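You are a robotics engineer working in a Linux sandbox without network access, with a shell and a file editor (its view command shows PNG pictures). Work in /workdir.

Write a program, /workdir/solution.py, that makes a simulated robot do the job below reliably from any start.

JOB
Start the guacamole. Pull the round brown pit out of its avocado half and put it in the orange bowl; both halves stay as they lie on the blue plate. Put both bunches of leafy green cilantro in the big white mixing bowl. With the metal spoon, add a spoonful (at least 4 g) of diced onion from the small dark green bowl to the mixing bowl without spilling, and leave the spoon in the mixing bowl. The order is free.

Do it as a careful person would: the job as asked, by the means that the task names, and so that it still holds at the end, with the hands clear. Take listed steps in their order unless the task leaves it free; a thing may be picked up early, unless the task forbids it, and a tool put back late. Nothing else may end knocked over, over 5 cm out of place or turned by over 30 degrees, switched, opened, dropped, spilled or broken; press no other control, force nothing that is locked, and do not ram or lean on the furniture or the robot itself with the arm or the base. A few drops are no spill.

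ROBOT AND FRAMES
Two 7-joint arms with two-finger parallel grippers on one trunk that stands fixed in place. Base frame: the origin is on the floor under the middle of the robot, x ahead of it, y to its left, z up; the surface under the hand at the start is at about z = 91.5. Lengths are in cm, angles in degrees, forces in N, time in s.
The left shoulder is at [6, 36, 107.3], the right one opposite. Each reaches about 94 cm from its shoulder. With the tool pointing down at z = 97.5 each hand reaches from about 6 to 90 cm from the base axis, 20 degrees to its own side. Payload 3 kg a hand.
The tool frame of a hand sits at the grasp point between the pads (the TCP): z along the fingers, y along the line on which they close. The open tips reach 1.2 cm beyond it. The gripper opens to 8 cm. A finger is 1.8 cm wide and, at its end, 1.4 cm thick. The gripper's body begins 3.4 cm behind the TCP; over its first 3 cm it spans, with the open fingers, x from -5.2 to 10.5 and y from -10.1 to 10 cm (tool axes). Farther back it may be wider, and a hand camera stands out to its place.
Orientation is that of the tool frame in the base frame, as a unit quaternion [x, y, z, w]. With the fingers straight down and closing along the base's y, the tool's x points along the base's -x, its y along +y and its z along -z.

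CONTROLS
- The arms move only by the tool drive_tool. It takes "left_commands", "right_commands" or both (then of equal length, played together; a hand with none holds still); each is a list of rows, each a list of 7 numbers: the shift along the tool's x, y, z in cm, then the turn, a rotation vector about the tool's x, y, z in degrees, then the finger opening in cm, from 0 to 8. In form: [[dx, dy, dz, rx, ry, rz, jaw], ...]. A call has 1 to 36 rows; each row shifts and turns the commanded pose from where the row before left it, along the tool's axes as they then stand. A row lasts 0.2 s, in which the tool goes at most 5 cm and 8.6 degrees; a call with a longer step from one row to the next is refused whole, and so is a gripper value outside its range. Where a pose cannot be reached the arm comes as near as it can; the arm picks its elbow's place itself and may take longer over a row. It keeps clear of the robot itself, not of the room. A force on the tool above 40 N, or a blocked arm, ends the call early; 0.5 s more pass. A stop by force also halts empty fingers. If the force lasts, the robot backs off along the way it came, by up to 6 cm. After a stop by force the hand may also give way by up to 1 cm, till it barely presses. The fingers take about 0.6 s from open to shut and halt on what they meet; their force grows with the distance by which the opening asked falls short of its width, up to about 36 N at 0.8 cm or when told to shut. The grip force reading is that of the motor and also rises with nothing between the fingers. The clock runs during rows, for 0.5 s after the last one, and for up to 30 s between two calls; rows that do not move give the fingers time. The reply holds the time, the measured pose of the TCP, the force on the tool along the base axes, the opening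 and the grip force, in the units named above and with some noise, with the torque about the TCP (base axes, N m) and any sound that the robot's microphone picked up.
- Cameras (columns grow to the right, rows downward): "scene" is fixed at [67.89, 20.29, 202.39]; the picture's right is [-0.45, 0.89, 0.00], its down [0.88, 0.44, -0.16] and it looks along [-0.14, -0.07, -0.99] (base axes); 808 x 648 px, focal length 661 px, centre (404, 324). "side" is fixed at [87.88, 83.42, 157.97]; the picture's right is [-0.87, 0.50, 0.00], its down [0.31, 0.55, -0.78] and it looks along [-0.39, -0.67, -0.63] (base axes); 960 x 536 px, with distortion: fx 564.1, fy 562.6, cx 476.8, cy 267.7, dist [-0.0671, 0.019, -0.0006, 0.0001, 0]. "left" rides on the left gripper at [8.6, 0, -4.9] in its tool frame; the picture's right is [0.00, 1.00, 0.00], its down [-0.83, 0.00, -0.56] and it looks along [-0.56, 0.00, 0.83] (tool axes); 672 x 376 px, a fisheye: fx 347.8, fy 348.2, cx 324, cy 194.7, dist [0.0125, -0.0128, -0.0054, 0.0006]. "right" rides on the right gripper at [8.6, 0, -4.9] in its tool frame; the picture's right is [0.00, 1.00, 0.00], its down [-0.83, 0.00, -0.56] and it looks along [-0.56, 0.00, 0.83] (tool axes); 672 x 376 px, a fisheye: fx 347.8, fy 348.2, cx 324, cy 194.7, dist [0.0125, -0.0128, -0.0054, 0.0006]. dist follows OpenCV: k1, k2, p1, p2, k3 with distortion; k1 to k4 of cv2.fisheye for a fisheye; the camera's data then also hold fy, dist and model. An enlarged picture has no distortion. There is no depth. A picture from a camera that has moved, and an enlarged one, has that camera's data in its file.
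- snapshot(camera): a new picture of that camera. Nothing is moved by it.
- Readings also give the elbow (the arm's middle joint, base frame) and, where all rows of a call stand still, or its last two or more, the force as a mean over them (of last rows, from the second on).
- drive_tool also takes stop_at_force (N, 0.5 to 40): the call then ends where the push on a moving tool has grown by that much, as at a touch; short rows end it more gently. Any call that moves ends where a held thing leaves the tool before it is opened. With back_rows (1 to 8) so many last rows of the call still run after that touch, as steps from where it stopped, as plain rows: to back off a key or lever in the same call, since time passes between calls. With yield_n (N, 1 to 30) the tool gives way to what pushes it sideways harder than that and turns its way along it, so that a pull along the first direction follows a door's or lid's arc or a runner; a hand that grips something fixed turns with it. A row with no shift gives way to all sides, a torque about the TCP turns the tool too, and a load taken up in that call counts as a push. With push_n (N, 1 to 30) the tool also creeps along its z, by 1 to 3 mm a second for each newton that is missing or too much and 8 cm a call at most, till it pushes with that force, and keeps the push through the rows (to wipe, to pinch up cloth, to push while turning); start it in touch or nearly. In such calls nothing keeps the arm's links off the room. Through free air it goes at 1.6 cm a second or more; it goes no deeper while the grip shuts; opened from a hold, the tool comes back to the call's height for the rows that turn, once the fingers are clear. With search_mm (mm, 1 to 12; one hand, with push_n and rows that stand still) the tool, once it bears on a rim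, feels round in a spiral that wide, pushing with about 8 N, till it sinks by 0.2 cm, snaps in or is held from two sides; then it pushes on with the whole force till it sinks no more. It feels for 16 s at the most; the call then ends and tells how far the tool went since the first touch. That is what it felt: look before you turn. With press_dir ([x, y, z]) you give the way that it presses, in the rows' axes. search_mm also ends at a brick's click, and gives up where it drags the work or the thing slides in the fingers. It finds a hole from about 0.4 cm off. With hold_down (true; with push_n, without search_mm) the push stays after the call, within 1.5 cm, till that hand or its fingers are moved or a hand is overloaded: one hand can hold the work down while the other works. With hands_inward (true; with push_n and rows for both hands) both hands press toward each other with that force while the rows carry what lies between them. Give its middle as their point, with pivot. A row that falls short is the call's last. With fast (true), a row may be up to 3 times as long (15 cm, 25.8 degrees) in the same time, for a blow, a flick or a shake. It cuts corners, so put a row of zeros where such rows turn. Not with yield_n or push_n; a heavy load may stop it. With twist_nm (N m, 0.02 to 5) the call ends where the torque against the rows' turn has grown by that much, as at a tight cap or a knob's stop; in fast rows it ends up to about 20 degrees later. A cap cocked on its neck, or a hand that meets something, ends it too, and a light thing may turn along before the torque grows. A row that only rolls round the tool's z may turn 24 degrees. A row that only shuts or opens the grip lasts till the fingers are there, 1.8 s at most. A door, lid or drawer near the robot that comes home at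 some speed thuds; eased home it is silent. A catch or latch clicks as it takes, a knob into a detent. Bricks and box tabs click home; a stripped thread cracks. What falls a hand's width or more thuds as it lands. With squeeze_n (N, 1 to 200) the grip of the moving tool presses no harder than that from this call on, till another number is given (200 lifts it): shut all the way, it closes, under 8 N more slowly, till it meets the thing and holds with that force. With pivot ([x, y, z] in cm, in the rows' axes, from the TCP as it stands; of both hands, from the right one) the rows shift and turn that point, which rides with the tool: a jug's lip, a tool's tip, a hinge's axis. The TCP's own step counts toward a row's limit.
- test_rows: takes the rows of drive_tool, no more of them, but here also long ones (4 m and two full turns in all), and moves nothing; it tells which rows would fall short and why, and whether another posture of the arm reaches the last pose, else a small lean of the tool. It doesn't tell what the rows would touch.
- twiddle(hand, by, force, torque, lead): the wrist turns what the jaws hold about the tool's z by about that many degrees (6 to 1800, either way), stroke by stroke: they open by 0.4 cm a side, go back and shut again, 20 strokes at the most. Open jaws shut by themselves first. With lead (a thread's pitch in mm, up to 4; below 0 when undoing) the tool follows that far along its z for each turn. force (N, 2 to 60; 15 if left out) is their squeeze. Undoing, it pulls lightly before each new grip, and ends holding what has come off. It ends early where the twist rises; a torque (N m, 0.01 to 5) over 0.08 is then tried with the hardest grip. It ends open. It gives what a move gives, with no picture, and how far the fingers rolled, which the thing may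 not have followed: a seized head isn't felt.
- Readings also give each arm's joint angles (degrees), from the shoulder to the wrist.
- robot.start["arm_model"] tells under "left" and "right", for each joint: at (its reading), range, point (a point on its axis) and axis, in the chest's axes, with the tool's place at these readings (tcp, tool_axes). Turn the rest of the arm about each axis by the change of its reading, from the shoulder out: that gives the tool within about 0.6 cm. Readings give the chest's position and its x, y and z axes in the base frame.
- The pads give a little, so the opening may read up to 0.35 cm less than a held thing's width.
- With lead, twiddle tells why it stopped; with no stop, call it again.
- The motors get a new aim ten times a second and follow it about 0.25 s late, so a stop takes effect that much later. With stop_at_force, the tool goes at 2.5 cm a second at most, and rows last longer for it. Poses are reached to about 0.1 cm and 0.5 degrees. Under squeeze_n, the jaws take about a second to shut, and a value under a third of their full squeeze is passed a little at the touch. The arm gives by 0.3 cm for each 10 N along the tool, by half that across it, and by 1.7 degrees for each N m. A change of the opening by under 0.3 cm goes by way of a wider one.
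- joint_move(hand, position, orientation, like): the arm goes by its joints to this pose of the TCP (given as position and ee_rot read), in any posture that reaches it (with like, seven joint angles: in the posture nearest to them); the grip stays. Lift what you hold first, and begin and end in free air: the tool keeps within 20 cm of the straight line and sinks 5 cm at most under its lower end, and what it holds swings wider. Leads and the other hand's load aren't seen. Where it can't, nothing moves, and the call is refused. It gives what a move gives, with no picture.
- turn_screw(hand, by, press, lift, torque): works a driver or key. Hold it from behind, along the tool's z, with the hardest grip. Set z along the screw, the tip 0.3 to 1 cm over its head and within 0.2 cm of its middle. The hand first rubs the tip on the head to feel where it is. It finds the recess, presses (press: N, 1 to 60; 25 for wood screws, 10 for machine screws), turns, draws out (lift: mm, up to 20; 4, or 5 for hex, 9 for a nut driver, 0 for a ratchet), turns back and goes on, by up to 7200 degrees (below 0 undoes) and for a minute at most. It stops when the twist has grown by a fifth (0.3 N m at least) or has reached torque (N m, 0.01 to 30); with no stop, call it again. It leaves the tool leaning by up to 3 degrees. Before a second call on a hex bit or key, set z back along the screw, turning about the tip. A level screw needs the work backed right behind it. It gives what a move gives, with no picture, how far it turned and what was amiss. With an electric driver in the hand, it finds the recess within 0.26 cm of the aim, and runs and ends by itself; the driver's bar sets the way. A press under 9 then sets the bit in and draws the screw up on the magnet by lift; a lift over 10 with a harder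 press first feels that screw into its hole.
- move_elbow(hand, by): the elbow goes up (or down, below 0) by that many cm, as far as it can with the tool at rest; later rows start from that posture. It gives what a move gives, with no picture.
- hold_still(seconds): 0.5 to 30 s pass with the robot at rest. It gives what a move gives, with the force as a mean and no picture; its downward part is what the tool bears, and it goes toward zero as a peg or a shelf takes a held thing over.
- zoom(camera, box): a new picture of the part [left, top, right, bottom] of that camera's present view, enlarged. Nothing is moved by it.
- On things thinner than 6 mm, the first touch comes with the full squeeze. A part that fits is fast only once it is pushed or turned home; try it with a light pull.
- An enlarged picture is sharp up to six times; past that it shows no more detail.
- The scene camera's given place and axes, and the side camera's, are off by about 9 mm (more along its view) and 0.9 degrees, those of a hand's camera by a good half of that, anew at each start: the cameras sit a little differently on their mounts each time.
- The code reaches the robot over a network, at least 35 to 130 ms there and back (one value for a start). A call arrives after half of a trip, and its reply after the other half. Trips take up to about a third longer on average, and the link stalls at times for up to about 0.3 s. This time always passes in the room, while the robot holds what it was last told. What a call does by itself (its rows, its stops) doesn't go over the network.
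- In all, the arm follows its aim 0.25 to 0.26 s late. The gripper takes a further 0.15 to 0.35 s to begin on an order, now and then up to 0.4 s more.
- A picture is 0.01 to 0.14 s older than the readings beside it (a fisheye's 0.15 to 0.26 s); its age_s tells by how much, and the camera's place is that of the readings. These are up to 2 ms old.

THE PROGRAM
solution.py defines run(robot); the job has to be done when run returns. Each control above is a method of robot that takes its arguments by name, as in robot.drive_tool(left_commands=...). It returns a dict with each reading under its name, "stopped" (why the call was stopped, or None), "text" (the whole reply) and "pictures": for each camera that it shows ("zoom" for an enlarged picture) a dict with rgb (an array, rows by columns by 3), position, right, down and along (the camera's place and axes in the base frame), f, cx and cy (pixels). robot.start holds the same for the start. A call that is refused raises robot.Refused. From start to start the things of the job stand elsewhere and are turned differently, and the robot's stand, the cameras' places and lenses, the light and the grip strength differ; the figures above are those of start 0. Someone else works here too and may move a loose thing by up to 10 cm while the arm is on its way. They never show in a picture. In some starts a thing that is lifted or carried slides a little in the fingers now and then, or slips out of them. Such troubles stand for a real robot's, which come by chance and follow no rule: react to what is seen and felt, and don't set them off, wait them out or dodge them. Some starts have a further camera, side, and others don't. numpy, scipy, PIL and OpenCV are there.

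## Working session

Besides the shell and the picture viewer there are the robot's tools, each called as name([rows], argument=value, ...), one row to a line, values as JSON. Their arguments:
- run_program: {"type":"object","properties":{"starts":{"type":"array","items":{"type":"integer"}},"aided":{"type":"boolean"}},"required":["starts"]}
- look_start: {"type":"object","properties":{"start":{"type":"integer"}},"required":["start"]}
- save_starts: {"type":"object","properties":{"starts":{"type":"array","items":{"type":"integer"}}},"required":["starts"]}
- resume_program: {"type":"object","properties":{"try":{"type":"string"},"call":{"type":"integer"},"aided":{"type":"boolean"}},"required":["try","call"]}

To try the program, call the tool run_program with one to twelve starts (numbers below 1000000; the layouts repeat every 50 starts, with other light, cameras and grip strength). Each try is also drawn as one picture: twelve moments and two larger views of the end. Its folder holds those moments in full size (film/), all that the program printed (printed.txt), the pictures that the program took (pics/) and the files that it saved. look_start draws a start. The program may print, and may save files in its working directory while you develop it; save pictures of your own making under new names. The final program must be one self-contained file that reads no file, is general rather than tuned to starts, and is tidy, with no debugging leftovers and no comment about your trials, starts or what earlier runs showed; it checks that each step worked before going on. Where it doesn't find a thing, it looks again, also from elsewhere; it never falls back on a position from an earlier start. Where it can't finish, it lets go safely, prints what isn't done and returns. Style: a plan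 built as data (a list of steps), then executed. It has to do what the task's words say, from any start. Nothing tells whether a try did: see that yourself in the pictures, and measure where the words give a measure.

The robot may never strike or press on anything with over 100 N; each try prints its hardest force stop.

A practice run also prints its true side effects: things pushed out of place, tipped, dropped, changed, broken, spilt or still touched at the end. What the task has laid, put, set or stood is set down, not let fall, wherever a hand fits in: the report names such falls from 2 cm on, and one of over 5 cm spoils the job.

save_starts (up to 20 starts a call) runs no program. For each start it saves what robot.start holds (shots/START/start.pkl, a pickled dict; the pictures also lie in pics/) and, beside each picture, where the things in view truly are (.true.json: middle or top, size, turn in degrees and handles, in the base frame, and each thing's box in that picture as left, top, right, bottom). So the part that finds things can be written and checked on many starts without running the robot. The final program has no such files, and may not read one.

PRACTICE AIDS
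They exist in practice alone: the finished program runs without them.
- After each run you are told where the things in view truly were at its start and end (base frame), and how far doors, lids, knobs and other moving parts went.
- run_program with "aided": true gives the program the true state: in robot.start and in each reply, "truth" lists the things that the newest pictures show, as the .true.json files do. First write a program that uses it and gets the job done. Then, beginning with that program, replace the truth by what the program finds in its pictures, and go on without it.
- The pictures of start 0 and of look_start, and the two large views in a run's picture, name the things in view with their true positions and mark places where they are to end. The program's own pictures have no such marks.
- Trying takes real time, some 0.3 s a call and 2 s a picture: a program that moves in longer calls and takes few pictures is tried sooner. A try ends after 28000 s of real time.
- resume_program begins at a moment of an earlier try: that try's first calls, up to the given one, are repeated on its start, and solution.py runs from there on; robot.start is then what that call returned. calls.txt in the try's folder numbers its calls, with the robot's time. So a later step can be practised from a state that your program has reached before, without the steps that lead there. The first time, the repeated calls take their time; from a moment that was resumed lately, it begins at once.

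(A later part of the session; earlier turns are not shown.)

run_program(starts=[34,35,36,37,38,39,40,41,42,43,44,45])

```text
start 34: the program ran to its end; ended at 318 s after 150 calls; force stops 0; side effects: none; picture: runs/038_start34/film.png
truly, at the start (base frame, cm): avocado pit middle [77.0, 40.2, 95.3], turned 180.0 degrees; serving bowl middle [51.9, 50.6, 94.3], turned 124.0 degrees; cilantro bunch middle [69.8, -21.5, 96.7], turned -180.0 degrees; mixing bowl middle [77.0, 19.5, 96.3], turned -180.0 degrees; cilantro bunch middle [69.1, -27.1, 97.3], turned 180.0 degrees; spoon middle [45.3, 24.5, 92.4], turned -111.0 degrees; onion prep bowl middle [59.5, 17.0, 94.0], turned -180.0 degrees
truly, at the end (base frame, cm): avocado pit middle [51.9, 50.5, 94.1], turned -180.0 degrees; serving bowl middle [51.9, 50.6, 94.3], turned 124.0 degrees; cilantro bunch middle [72.0, 21.5, 97.3], turned -144.0 degrees; mixing bowl middle [77.0, 19.5, 96.3], turned -180.0 degrees; cilantro bunch middle [76.8, 14.9, 100.3], turned -165.0 degrees; spoon middle [76.3, 18.0, 96.5], turned 37.0 degrees; onion prep bowl middle [59.5, 17.0, 94.0], turned -180.0 degrees
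truly, parts that move: dishwasher power button slides from 0 (shut) to 2 (open) mm: -0 at the start, -0 to -0 on the way, -0 at the end; dishwasher start button slides from 0 (shut) to 2 (open) mm: -0 at the start, -0 to -0 on the way, -0 at the end; kettle switch turns from 0 (shut) to 14 (open) degrees: 0 at the start, 0 to 0 on the way, 0 at the end; kettle lid turns from 0 (shut) to 82 (open) degrees: -0 at the start, -0 to -0 on the way, -0 at the end
Every step is done and checked.

start 35: the program ran to its end; ended at 328 s after 150 calls; force stops 0; side effects: none; picture: runs/038_start35/film.png
truly, at the start (base frame, cm): avocado pit middle [77.0, 40.2, 95.3], turned 180.0 degrees; serving bowl middle [52.7, 44.0, 94.3], turned -160.0 degrees; cilantro bunch middle [69.8, -21.5, 96.7], turned 180.0 degrees; mixing bowl middle [77.0, 19.5, 96.3], turned 180.0 degrees; cilantro bunch middle [69.1, -27.1, 97.3], turned 180.0 degrees; spoon middle [46.2, 20.9, 92.4], turned -98.0 degrees; onion prep bowl middle [59.5, 17.0, 94.0], turned 180.0 degrees; lime half middle [65.4, -32.8, 94.8], turned -140.0 degrees; cutting board middle [72.3, -19.0, 92.5], turned -179.0 degrees; red onion middle [82.5, -14.7, 96.8], turned -160.0 degrees; lime half middle [71.8, -33.4, 94.8], turned 180.0 degrees; unpitted avocado flesh middle [75.8, 40.0, 93.6], turned -172.0 degrees; pepper shaker middle [83.6, -25.3, 98.0], turned -95.0 degrees; salt shaker middle [80.6, -31.2, 98.0], turned -95.0 degrees; avocado skin middle [75.8, 40.0, 93.5], turned -172.0 degrees; pitted avocado flesh middle [75.9, 48.0, 93.6], turned 12.0 degrees
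truly, at the end (base frame, cm): avocado pit middle [52.8, 44.1, 94.1], turned 180.0 degrees; serving bowl middle [52.7, 44.0, 94.3], turned -160.0 degrees; cilantro bunch middle [71.8, 21.4, 97.3], turned -141.0 degrees; mixing bowl middle [77.0, 19.5, 96.3], turned 180.0 degrees; cilantro bunch middle [76.7, 15.0, 100.3], turned -164.0 degrees; spoon middle [75.1, 17.3, 97.3], turned 37.0 degrees; onion prep bowl middle [59.5, 17.0, 94.0], turned 180.0 degrees
truly, parts that move: kettle switch turns from 0 (shut) to 14 (open) degrees: 0 at the start, 0 to 0 on the way, 0 at the end; dishwasher power button slides from 0 (shut) to 2 (open) mm: -0 at the start, -0 to -0 on the way, -0 at the end; dishwasher start button slides from 0 (shut) to 2 (open) mm: -0 at the start, -0 to -0 on the way, -0 at the end; cutlery drawer slides from 0 (shut) to 360 (open) mm: 0 at the start, 0 to 0 on the way, 0 at the end; kettle lid turns from 0 (shut) to 82 (open) degrees: -0 at the start, -0 to -0 on the way, -0 at the end
Every step is done and checked.

start 36: the program ran to its end; ended at 409 s after 194 calls; force stops 0; side effects: none; picture: runs/038_start36/film.png
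truly, at the start (base frame, cm): avocado pit middle [72.0, 30.2, 95.3], turned 180.0 degrees; serving bowl middle [46.2, 32.1, 94.3], turned -70.0 degrees; cilantro bunch middle [64.8, -31.5, 96.7], turned 180.0 degrees; mixing bowl middle [72.0, 9.5, 96.3], turned 180.0 degrees; cilantro bunch middle [64.1, -37.1, 97.3], turned 180.0 degrees; spoon middle [41.9, 10.6, 92.4], turned -114.0 degrees; onion prep bowl middle [54.5, 7.0, 94.0], turned 180.0 degrees; unpitted avocado flesh middle [70.8, 30.0, 93.6], turned -172.0 degrees; avocado skin middle [70.8, 30.0, 93.5], turned -172.0 degrees; pitted avocado flesh middle [70.9, 38.0, 93.6], turned 12.0 degrees; avocado skin middle [70.9, 38.0, 93.5], turned 12.0 degrees; blue plate middle [71.0, 34.0, 92.5], turned 180.0 degrees; cutting board middle [67.3, -29.0, 92.5], turned -179.0 degrees; red onion middle [77.5, -24.7, 96.8], turned -160.0 degrees; lime half middle [60.4, -42.8, 94.8], turned -140.0 degrees
truly, at the end (base frame, cm): avocado pit middle [46.1, 31.8, 94.1], turned -180.0 degrees; serving bowl middle [46.2, 32.1, 94.3], turned -70.0 degrees; cilantro bunch middle [66.9, 11.1, 97.2], turned -138.0 degrees; mixing bowl middle [72.0, 9.5, 96.3], turned 180.0 degrees; cilantro bunch middle [70.9, 5.6, 100.2], turned -168.0 degrees; spoon middle [69.6, 7.2, 97.4], turned 34.0 degrees; onion prep bowl middle [54.5, 7.0, 94.0], turned 180.0 degrees; lime half middle [60.4, -42.8, 94.8], turned -140.0 degrees; avocado middle [50.0, 70.0, 94.7], turned 180.0 degrees
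truly, parts that move: dishwasher power button slides from 0 (shut) to 2 (open) mm: -0 at the start, -0 to -0 on the way, -0 at the end; dishwasher start button slides from 0 (shut) to 2 (open) mm: -0 at the start, -0 to -0 on the way, -0 at the end; kettle switch turns from 0 (shut) to 14 (open) degrees: 0 at the start, 0 to 0 on the way, 0 at the end; kettle lid turns from 0 (shut) to 82 (open) degrees: -0 at the start, -0 to -0 on the way, -0 at the end
Trouble with the second bunch of cilantro in the mixing bowl: the mixing bowl isn't where it was.
Trouble with the second bunch of cilantro in the mixing bowl: the mixing bowl isn't where it was.
Trouble with the second bunch of cilantro in the mixing bowl: the mixing bowl isn't where it was.
Every step is done and checked.

start 37: the program ran to its end; ended at 423 s after 192 calls; force stops 0; side effects: none; picture: runs/038_start37/film.png
truly, at the start (base frame, cm): avocado pit middle [77.0, 35.2, 95.3], turned 180.0 degrees; serving bowl middle [52.9, 33.0, 94.3], turned 160.0 degrees; cilantro bunch middle [69.8, -26.5, 96.7], turned 180.0 degrees; mixing bowl middle [77.0, 14.5, 96.3], turned 180.0 degrees; cilantro bunch middle [69.1, -32.1, 97.3], turned 180.0 degrees; spoon middle [48.1, 12.8, 92.4], turned 89.0 degrees; onion prep bowl middle [59.5, 12.0, 94.0], turned 180.0 degrees; cutting board middle [72.3, -24.0, 92.5], turned -179.0 degrees; lime half middle [65.4, -37.8, 94.8], turned -140.0 degrees; red onion middle [82.5, -19.7, 96.8], turned -160.0 degrees; lime half middle [71.8, -38.4, 94.8], turned 180.0 degrees; pepper shaker middle [83.6, -30.3, 98.0], turned -95.0 degrees; salt shaker middle [80.6, -36.2, 98.0], turned -95.0 degrees; unpitted avocado flesh middle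 [75.8, 35.0, 93.6], turned -172.0 degrees; dishwasher start button middle [51.2, -19.0, 82.5], slid to -0.0 (shut 0.0, open 0.2); avocado skin middle [75.8, 35.0, 93.5], turned -172.0 degrees
truly, at the end (base frame, cm): avocado pit middle [52.9, 32.7, 94.1], turned 180.0 degrees; serving bowl middle [52.9, 33.0, 94.3], turned 160.0 degrees; cilantro bunch middle [72.1, 16.0, 97.3], turned -137.0 degrees; mixing bowl middle [77.2, 14.6, 96.3], turned -180.0 degrees; cilantro bunch middle [76.1, 10.9, 100.2], turned -164.0 degrees; spoon middle [76.2, 13.5, 96.5], turned 35.0 degrees; onion prep bowl middle [59.5, 12.0, 94.0], turned 180.0 degrees; lime half middle [65.4, -37.8, 94.8], turned -140.0 degrees
truly, parts that move: dishwasher start button slides from 0 (shut) to 2 (open) mm: -0 at the start, -0 to -0 on the way, -0 at the end; dishwasher power button slides from 0 (shut) to 2 (open) mm: -0 at the start, -0 to -0 on the way, -0 at the end; kettle switch turns from 0 (shut) to 14 (open) degrees: 0 at the start, 0 to 0 on the way, 0 at the end; kettle lid turns from 0 (shut) to 82 (open) degrees: -0 at the start, -0 to -0 on the way, -0 at the end
Trouble with a spoonful of onion and the spoon in the mixing bowl: the left hand stopped in row 1 (left hand): the held thing left the tool; the commanded pose is now the measured one.
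Every step is done and checked.

start 38: the program ran to its end; ended at 494 s after 214 calls; force stops 0; side effects: none; picture: runs/038_start38/film.png
truly, at the start (base frame, cm): avocado pit middle [77.0, 35.2, 95.3], turned 180.0 degrees; serving bowl middle [51.9, 43.8, 94.3], turned 95.0 degrees; cilantro bunch middle [69.8, -26.5, 96.7], turned -180.0 degrees; mixing bowl middle [77.0, 14.5, 96.3], turned -180.0 degrees; cilantro bunch middle [69.1, -32.1, 97.3], turned 180.0 degrees; spoon middle [45.6, 8.1, 92.4], turned 111.0 degrees; onion prep bowl middle [58.3, 11.5, 94.0], turned -80.0 degrees; unpitted avocado flesh middle [75.8, 35.0, 93.6], turned -172.0 degrees; avocado skin middle [75.8, 35.0, 93.5], turned -172.0 degrees; pitted avocado flesh middle [75.9, 43.0, 93.6], turned 12.0 degrees; avocado skin middle [75.9, 43.0, 93.5], turned 12.0 degrees; blue plate middle [76.0, 39.0, 92.5], turned 180.0 degrees
truly, at the end (base frame, cm): avocado pit middle [51.8, 43.7, 94.1], turned 180.0 degrees; serving bowl middle [51.9, 43.8, 94.3], turned 95.0 degrees; cilantro bunch middle [73.2, 16.8, 97.0], turned -154.0 degrees; mixing bowl middle [76.9, 14.5, 96.3], turned -180.0 degrees; cilantro bunch middle [77.3, 10.8, 101.6], turned -169.0 degrees; spoon middle [76.6, 11.2, 97.1], turned 31.0 degrees; onion prep bowl middle [58.3, 11.5, 94.0], turned -80.0 degrees; lime half middle [65.4, -37.8, 94.8], turned -140.0 degrees
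truly, parts that move: dishwasher power button slides from 0 (shut) to 2 (open) mm: -0 at the start, -0 to -0 on the way, -0 at the end; dishwasher start button slides from 0 (shut) to 2 (open) mm: -0 at the start, -0 to -0 on the way, -0 at the end; kettle switch turns from 0 (shut) to 14 (open) degrees: 0 at the start, 0 to 0 on the way, 0 at the end; kettle lid turns from 0 (shut) to 82 (open) degrees: -0 at the start, -0 to -0 on the way, -0 at the end
Trouble with a spoonful of onion and the spoon in the mixing bowl: the fingers shut to 0.2 cm on the spoon.
Trouble with a spoonful of onion and the spoon in the mixing bowl: the fingers shut to 0.2 cm on the spoon.
Every step is done and checked.

start 39: the program ran to its end; ended at 352 s after 164 calls; force stops 0; side effects: cilantro bunch was let fall 4 cm into its place; picture: runs/038_start39/film.png
truly, at the start (base frame, cm): avocado pit middle [77.0, 30.2, 95.3], turned 180.0 degrees; serving bowl middle [53.1, 36.6, 94.3], turned 157.0 degrees; cilantro bunch middle [69.8, -31.5, 96.7], turned -180.0 degrees; mixing bowl middle [77.0, 9.5, 96.3], turned -180.0 degrees; cilantro bunch middle [69.1, -37.1, 97.3], turned 180.0 degrees; spoon middle [47.6, 13.4, 92.4], turned 94.0 degrees; onion prep bowl middle [59.5, 7.0, 94.0], turned -180.0 degrees; unpitted avocado flesh middle [75.8, 30.0, 93.6], turned -172.0 degrees; avocado skin middle [75.8, 30.0, 93.5], turned -172.0 degrees; cutting board middle [72.4, -29.0, 92.5], turned -179.0 degrees; pitted avocado flesh middle [75.9, 38.0, 93.6], turned 12.0 degrees; avocado skin middle [75.9, 38.0, 93.5], turned 12.0 degrees; blue plate middle [76.0, 34.0, 92.5], turned 180.0 degrees; red onion middle [82.5, -24.7, 96.8], turned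 -160.0 degrees; lime half middle [65.4, -42.8, 94.8], turned -140.0 degrees
truly, at the end (base frame, cm): avocado pit middle [53.2, 36.7, 94.1], turned 180.0 degrees; serving bowl middle [53.1, 36.6, 94.3], turned 157.0 degrees; cilantro bunch middle [72.4, 10.8, 97.1], turned -139.0 degrees; mixing bowl middle [77.0, 9.5, 96.3], turned -180.0 degrees; cilantro bunch middle [76.7, 5.2, 100.3], turned -167.0 degrees; spoon middle [76.3, 7.9, 96.6], turned 31.0 degrees; onion prep bowl middle [59.5, 7.0, 94.0], turned -180.0 degrees; lime half middle [65.4, -42.8, 94.8], turned -140.0 degrees
truly, parts that move: dishwasher power button slides from 0 (shut) to 2 (open) mm: -0 at the start, -0 to -0 on the way, -0 at the end; kettle switch turns from 0 (shut) to 14 (open) degrees: 0 at the start, 0 to 0 on the way, 0 at the end; dishwasher start button slides from 0 (shut) to 2 (open) mm: -0 at the start, -0 to -0 on the way, -0 at the end; kettle lid turns from 0 (shut) to 82 (open) degrees: -0 at the start, -0 to -0 on the way, -0 at the end
Every step is done and checked.

start 40: the program ran to its end; ended at 325 s after 147 calls; force stops 0; side effects: none; picture: runs/038_start40/film.png
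truly, at the start (base frame, cm): avocado pit middle [77.0, 35.2, 95.3], turned 180.0 degrees; serving bowl middle [48.4, 41.7, 94.3], turned -88.0 degrees; cilantro bunch middle [69.8, -26.5, 96.7], turned 180.0 degrees; mixing bowl middle [77.0, 14.5, 96.3], turned 180.0 degrees; cilantro bunch middle [69.1, -32.1, 97.3], turned 180.0 degrees; spoon middle [43.7, 22.0, 92.4], turned -93.0 degrees; onion prep bowl middle [59.5, 12.0, 94.0], turned 180.0 degrees; unpitted avocado flesh middle [75.8, 35.0, 93.6], turned -172.0 degrees; avocado skin middle [75.8, 35.0, 93.5], turned -172.0 degrees; cutting board middle [72.3, -24.0, 92.5], turned -179.0 degrees
truly, at the end (base frame, cm): avocado pit middle [48.4, 41.6, 94.1], turned -180.0 degrees; serving bowl middle [48.4, 41.7, 94.3], turned -88.0 degrees; cilantro bunch middle [73.9, 17.0, 99.7], turned -156.0 degrees; mixing bowl middle [77.0, 14.5, 96.3], turned 180.0 degrees; cilantro bunch middle [77.9, 11.7, 100.0], turned -151.0 degrees; spoon middle [75.5, 13.9, 96.5], turned 42.0 degrees; onion prep bowl middle [59.5, 12.0, 94.0], turned 180.0 degrees; lime half middle [65.4, -37.8, 94.8], turned -140.0 degrees
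truly, parts that move: dishwasher power button slides from 0 (shut) to 2 (open) mm: -0 at the start, -0 to -0 on the way, -0 at the end; dishwasher start button slides from 0 (shut) to 2 (open) mm: -0 at the start, -0 to -0 on the way, -0 at the end; kettle switch turns from 0 (shut) to 14 (open) degrees: 0 at the start, 0 to 0 on the way, 0 at the end; kettle lid turns from 0 (shut) to 82 (open) degrees: -0 at the start, -0 to -0 on the way, -0 at the end
Every step is done and checked.

start 41: the program ran to its end; ended at 351 s after 168 calls; force stops 0; side effects: none; picture: runs/038_start41/film.png
truly, at the start (base frame, cm): avocado pit middle [77.0, 40.2, 95.3], turned 180.0 degrees; serving bowl middle [50.8, 47.8, 94.3], turned 138.0 degrees; cilantro bunch middle [69.8, -21.5, 96.7], turned 180.0 degrees; mixing bowl middle [77.0, 19.5, 96.3], turned 180.0 degrees; cilantro bunch middle [69.1, -27.1, 97.3], turned 180.0 degrees; spoon middle [47.6, 15.5, 92.4], turned -85.0 degrees; onion prep bowl middle [59.5, 17.0, 94.0], turned 180.0 degrees; cutting board middle [72.3, -19.0, 92.5], turned -179.0 degrees; red onion middle [82.5, -14.7, 96.8], turned -160.0 degrees; lime half middle [65.4, -32.8, 94.8], turned -140.0 degrees; pepper shaker middle [83.6, -25.3, 98.0], turned -95.0 degrees; lime half middle [71.8, -33.4, 94.8], turned 180.0 degrees; salt shaker middle [80.6, -31.2, 98.0], turned -95.0 degrees; dishwasher power button middle [51.2, -8.0, 82.5], slid to -0.0 (shut 0.0, open 0.2); dishwasher start button middle [51.2, -14.0, 82.5], slid to -0.0 (shut 0.0, open 0.2)
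truly, at the end (base frame, cm): avocado pit middle [50.9, 48.0, 94.1], turned -180.0 degrees; serving bowl middle [50.8, 47.8, 94.3], turned 138.0 degrees; cilantro bunch middle [71.8, 21.7, 97.3], turned -145.0 degrees; mixing bowl middle [77.0, 19.5, 96.3], turned -180.0 degrees; cilantro bunch middle [77.6, 14.7, 100.8], turned -159.0 degrees; spoon middle [74.5, 16.9, 97.5], turned 36.0 degrees; onion prep bowl middle [59.5, 17.0, 94.0], turned 180.0 degrees
truly, parts that move: dishwasher power button slides from 0 (shut) to 2 (open) mm: -0 at the start, -0 to -0 on the way, -0 at the end; dishwasher start button slides from 0 (shut) to 2 (open) mm: -0 at the start, -0 to -0 on the way, -0 at the end; cutlery drawer slides from 0 (shut) to 360 (open) mm: 0 at the start, 0 to 0 on the way, 0 at the end; kettle switch turns from 0 (shut) to 14 (open) degrees: 0 at the start, 0 to 0 on the way, 0 at the end; kettle lid turns from 0 (shut) to 82 (open) degrees: -0 at the start, -0 to -0 on the way, -0 at the end
Every step is done and checked.

start 42: the program ran to its end; ended at 611 s after 265 calls; force stops 0; side effects: cilantro bunch was let fall 3 cm into its place; picture: runs/038_start42/film.png
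truly, at the start (base frame, cm): avocado pit middle [72.0, 35.2, 95.3], turned 180.0 degrees; serving bowl middle [48.7, 46.5, 94.3], turned 69.0 degrees; cilantro bunch middle [64.8, -26.5, 96.7], turned 180.0 degrees; mixing bowl middle [72.0, 14.5, 96.3], turned 180.0 degrees; cilantro bunch middle [64.1, -32.1, 97.3], turned 180.0 degrees; spoon middle [43.2, 23.6, 92.4], turned -75.0 degrees; onion prep bowl middle [54.5, 12.0, 94.0], turned 180.0 degrees; unpitted avocado flesh middle [70.8, 35.0, 93.6], turned -172.0 degrees; avocado skin middle [70.8, 35.0, 93.5], turned -172.0 degrees; pitted avocado flesh middle [70.9, 43.0, 93.6], turned 12.0 degrees; avocado skin middle [70.9, 43.0, 93.5], turned 12.0 degrees; cutting board middle [67.3, -24.0, 92.5], turned -179.0 degrees; blue plate middle [71.0, 39.0, 92.5], turned 180.0 degrees; red onion middle [77.5, -19.7, 96.8], turned -160.0 degrees; lime half middle [60.4, -37.8, 94.8], turned -140.0 degrees; pepper shaker middle [78.6, -30.3, 98.0], turned -95.0 degrees
truly, at the end (base frame, cm): avocado pit middle [48.8, 46.3, 94.1], turned 180.0 degrees; serving bowl middle [48.7, 46.5, 94.3], turned 69.0 degrees; cilantro bunch middle [66.7, 16.5, 97.4], turned -143.0 degrees; mixing bowl middle [72.0, 14.5, 96.3], turned 180.0 degrees; cilantro bunch middle [72.1, 12.0, 99.8], turned -156.0 degrees; spoon middle [69.7, 12.2, 97.4], turned 38.0 degrees; onion prep bowl middle [54.5, 12.0, 94.0], turned 180.0 degrees; lime half middle [60.4, -37.8, 94.8], turned -140.0 degrees; avocado middle [50.0, 75.0, 94.7], turned 180.0 degrees
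truly, parts that move: dishwasher power button slides from 0 (shut) to 2 (open) mm: -0 at the start, -0 to -0 on the way, -0 at the end; kettle switch turns from 0 (shut) to 14 (open) degrees: 0 at the start, 0 to 0 on the way, 0 at the end; kettle lid turns from 0 (shut) to 82 (open) degrees: -0 at the start, -0 to -0 on the way, -0 at the end; dishwasher start button slides from 0 (shut) to 2 (open) mm: -0 at the start, -0 to -0 on the way, -0 at the end
Trouble with a spoonful of onion and the spoon in the mixing bowl: the spoon isn't firm in the fingers.
Trouble with a spoonful of onion and the spoon in the mixing bowl: the spoon isn't firm in the fingers.
Trouble with a spoonful of onion and the spoon in the mixing bowl: the left hand stopped in row 3 (left hand): the held thing left the tool; the commanded pose is now the measured one.
Trouble with a spoonful of onion and the spoon in the mixing bowl: the left hand stopped in row 1 (left hand): the held thing left the tool; the commanded pose is now the measured one.
Every step is done and checked.

start 43: the program ran to its end; ended at 368 s after 169 calls; force stops 0; side effects: cilantro bunch was let fall 3 cm into its place; picture: runs/038_start43/film.png
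truly, at the start (base frame, cm): avocado pit middle [77.0, 35.2, 95.3], turned 180.0 degrees; serving bowl middle [52.7, 41.3, 94.3], turned 89.0 degrees; cilantro bunch middle [69.8, -26.5, 96.7], turned 180.0 degrees; mixing bowl middle [77.0, 14.5, 96.3], turned 180.0 degrees; cilantro bunch middle [69.1, -32.1, 97.3], turned 180.0 degrees; spoon middle [49.0, 18.0, 92.4], turned -90.0 degrees; onion prep bowl middle [59.5, 12.0, 94.0], turned 180.0 degrees; lime half middle [65.4, -37.8, 94.8], turned -140.0 degrees; cutting board middle [72.3, -24.0, 92.5], turned -179.0 degrees; red onion middle [82.5, -19.7, 96.8], turned -160.0 degrees; pepper shaker middle [83.6, -30.3, 98.0], turned -95.0 degrees; lime half middle [71.8, -38.4, 94.8], turned 180.0 degrees; salt shaker middle [80.6, -36.2, 98.0], turned -95.0 degrees
truly, at the end (base frame, cm): avocado pit middle [52.8, 41.3, 94.1], turned 180.0 degrees; serving bowl middle [52.7, 41.3, 94.3], turned 89.0 degrees; cilantro bunch middle [72.0, 16.6, 97.3], turned -145.0 degrees; mixing bowl middle [77.0, 14.5, 96.3], turned 180.0 degrees; cilantro bunch middle [78.7, 11.4, 100.2], turned -139.0 degrees; spoon middle [74.5, 11.7, 97.6], turned 34.0 degrees; onion prep bowl middle [59.5, 12.0, 94.0], turned 180.0 degrees; lime half middle [65.4, -37.8, 94.8], turned -140.0 degrees
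truly, parts that move: kettle switch turns from 0 (shut) to 14 (open) degrees: 0 at the start, 0 to 0 on the way, 0 at the end; dishwasher power button slides from 0 (shut) to 2 (open) mm: -0 at the start, -0 to -0 on the way, -0 at the end; dishwasher start button slides from 0 (shut) to 2 (open) mm: -0 at the start, -0 to -0 on the way, -0 at the end; kettle lid turns from 0 (shut) to 82 (open) degrees: -0 at the start, -0 to -0 on the way, -0 at the end
Every step is done and checked.

start 44: the program ran to its end; ended at 321 s after 151 calls; force stops 0; side effects: none; picture: runs/038_start44/film.png
truly, at the start (base frame, cm): avocado pit middle [77.0, 35.2, 95.3], turned 180.0 degrees; serving bowl middle [51.2, 45.8, 94.3], turned 122.0 degrees; cilantro bunch middle [69.8, -26.5, 96.7], turned 180.0 degrees; mixing bowl middle [77.0, 14.5, 96.3], turned 180.0 degrees; cilantro bunch middle [69.1, -32.1, 97.3], turned 180.0 degrees; spoon middle [49.0, 18.0, 92.4], turned -90.0 degrees; onion prep bowl middle [58.0, 14.4, 94.0], turned 7.0 degrees; cutting board middle [72.3, -24.0, 92.5], turned -179.0 degrees; lime half middle [65.4, -37.8, 94.8], turned -140.0 degrees; red onion middle [82.5, -19.7, 96.8], turned -160.0 degrees
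truly, at the end (base frame, cm): avocado pit middle [51.0, 45.5, 94.1], turned 180.0 degrees; serving bowl middle [51.2, 45.8, 94.3], turned 122.0 degrees; cilantro bunch middle [71.9, 16.7, 97.3], turned -145.0 degrees; mixing bowl middle [77.0, 14.5, 96.3], turned 180.0 degrees; cilantro bunch middle [76.1, 10.7, 100.2], turned -167.0 degrees; spoon middle [74.6, 12.2, 97.4], turned 32.0 degrees; onion prep bowl middle [58.0, 14.4, 94.0], turned 7.0 degrees; lime half middle [65.4, -37.8, 94.8], turned -140.0 degrees
truly, parts that move: dishwasher power button slides from 0 (shut) to 2 (open) mm: -0 at the start, -0 to -0 on the way, -0 at the end; dishwasher start button slides from 0 (shut) to 2 (open) mm: -0 at the start, -0 to -0 on the way, -0 at the end; kettle switch turns from 0 (shut) to 14 (open) degrees: 0 at the start, 0 to 0 on the way, 0 at the end; kettle lid turns from 0 (shut) to 82 (open) degrees: -0 at the start, -0 to -0 on the way, -0 at the end
Every step is done and checked.

start 45: the program ran to its end; ended at 334 s after 152 calls; force stops 0; side effects: cilantro bunch was let fall 3 cm into its place; picture: runs/038_start45/film.png
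truly, at the start (base frame, cm): avocado pit middle [77.0, 40.2, 95.3], turned 180.0 degrees; serving bowl middle [52.9, 44.8, 94.3], turned 124.0 degrees; cilantro bunch middle [69.8, -21.5, 96.7], turned 180.0 degrees; mixing bowl middle [77.0, 19.5, 96.3], turned 180.0 degrees; cilantro bunch middle [69.1, -27.1, 97.3], turned 180.0 degrees; spoon middle [49.0, 23.0, 92.4], turned -90.0 degrees; onion prep bowl middle [59.5, 17.0, 94.0], turned 180.0 degrees; cutting board middle [72.3, -19.0, 92.5], turned -179.0 degrees; red onion middle [82.5, -14.7, 96.8], turned -160.0 degrees; lime half middle [65.4, -32.8, 94.8], turned -140.0 degrees; pepper shaker middle [83.6, -25.3, 98.0], turned -95.0 degrees; lime half middle [71.8, -33.4, 94.8], turned 180.0 degrees; salt shaker middle [80.6, -31.2, 98.0], turned -95.0 degrees; unpitted avocado flesh middle [75.8, 40.0, 93.6], turned -172.0 degrees; avocado skin middle [75.8, 40.0, 93.5], turned -172.0 degrees; dishwasher power button middle [51.2, -8.0, 82.5], slid to -0.0 (shut 0.0, open 0.2)
truly, at the end (base frame, cm): avocado pit middle [52.8, 44.7, 94.1], turned 180.0 degrees; serving bowl middle [52.9, 44.8, 94.3], turned 124.0 degrees; cilantro bunch middle [72.4, 20.0, 97.1], turned -130.0 degrees; mixing bowl middle [77.1, 19.5, 96.3], turned -180.0 degrees; cilantro bunch middle [77.9, 15.5, 100.2], turned -155.0 degrees; spoon middle [76.5, 17.7, 96.5], turned 40.0 degrees; onion prep bowl middle [59.5, 17.0, 94.0], turned 180.0 degrees
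truly, parts that move: dishwasher power button slides from 0 (shut) to 2 (open) mm: -0 at the start, -0 to -0 on the way, -0 at the end; kettle switch turns from 0 (shut) to 14 (open) degrees: 0 at the start, 0 to 0 on the way, 0 at the end; kettle lid turns from 0 (shut) to 82 (open) degrees: -0 at the start, -0 to -0 on the way, -0 at the end; dishwasher start button slides from 0 (shut) to 2 (open) mm: -0 at the start, -0 to -0 on the way, -0 at the end
Every step is done and checked.
```

```bash
cd /workdir; ls; wc -l src/*.py; cat build.sh; ls runs 2>/dev/null | tail -20
```

```text
build.sh
dev
pics
runs
shots
solution.py
src
start0
  144 src/a_base.py
   54 src/b0_util.py
   65 src/b1_calib.py
  222 src/b2_find.py
  116 src/b3_herb.py
  252 src/c_hand.py
  532 src/d_job.py
 1385 total
#!/bin/bash
cd /workdir
cat src/a_base.py src/b0_util.py src/b1_calib.py src/b2_find.py src/b3_herb.py src/c_hand.py src/d_job.py > /tmp/all.py
if [ "$1" = final ]; then grep -v DEBUG /tmp/all.py | sed 's/column, row, v in/column, row, _ in/' > solution.py; else cat /tmp/all.py dev/tail.py > solution.py; fi
python3 -c "import ast;ast.parse(open('solution.py').read())" && wc -l solution.py
032_start30
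032_start31
032_start32
032_start33
036_start26
037_start22
037_start28
037_start31
038_start34
038_start35
038_start36
038_start37
038_start38
038_start39
038_start40
038_start41
038_start42
038_start43
038_start44
038_start45
```

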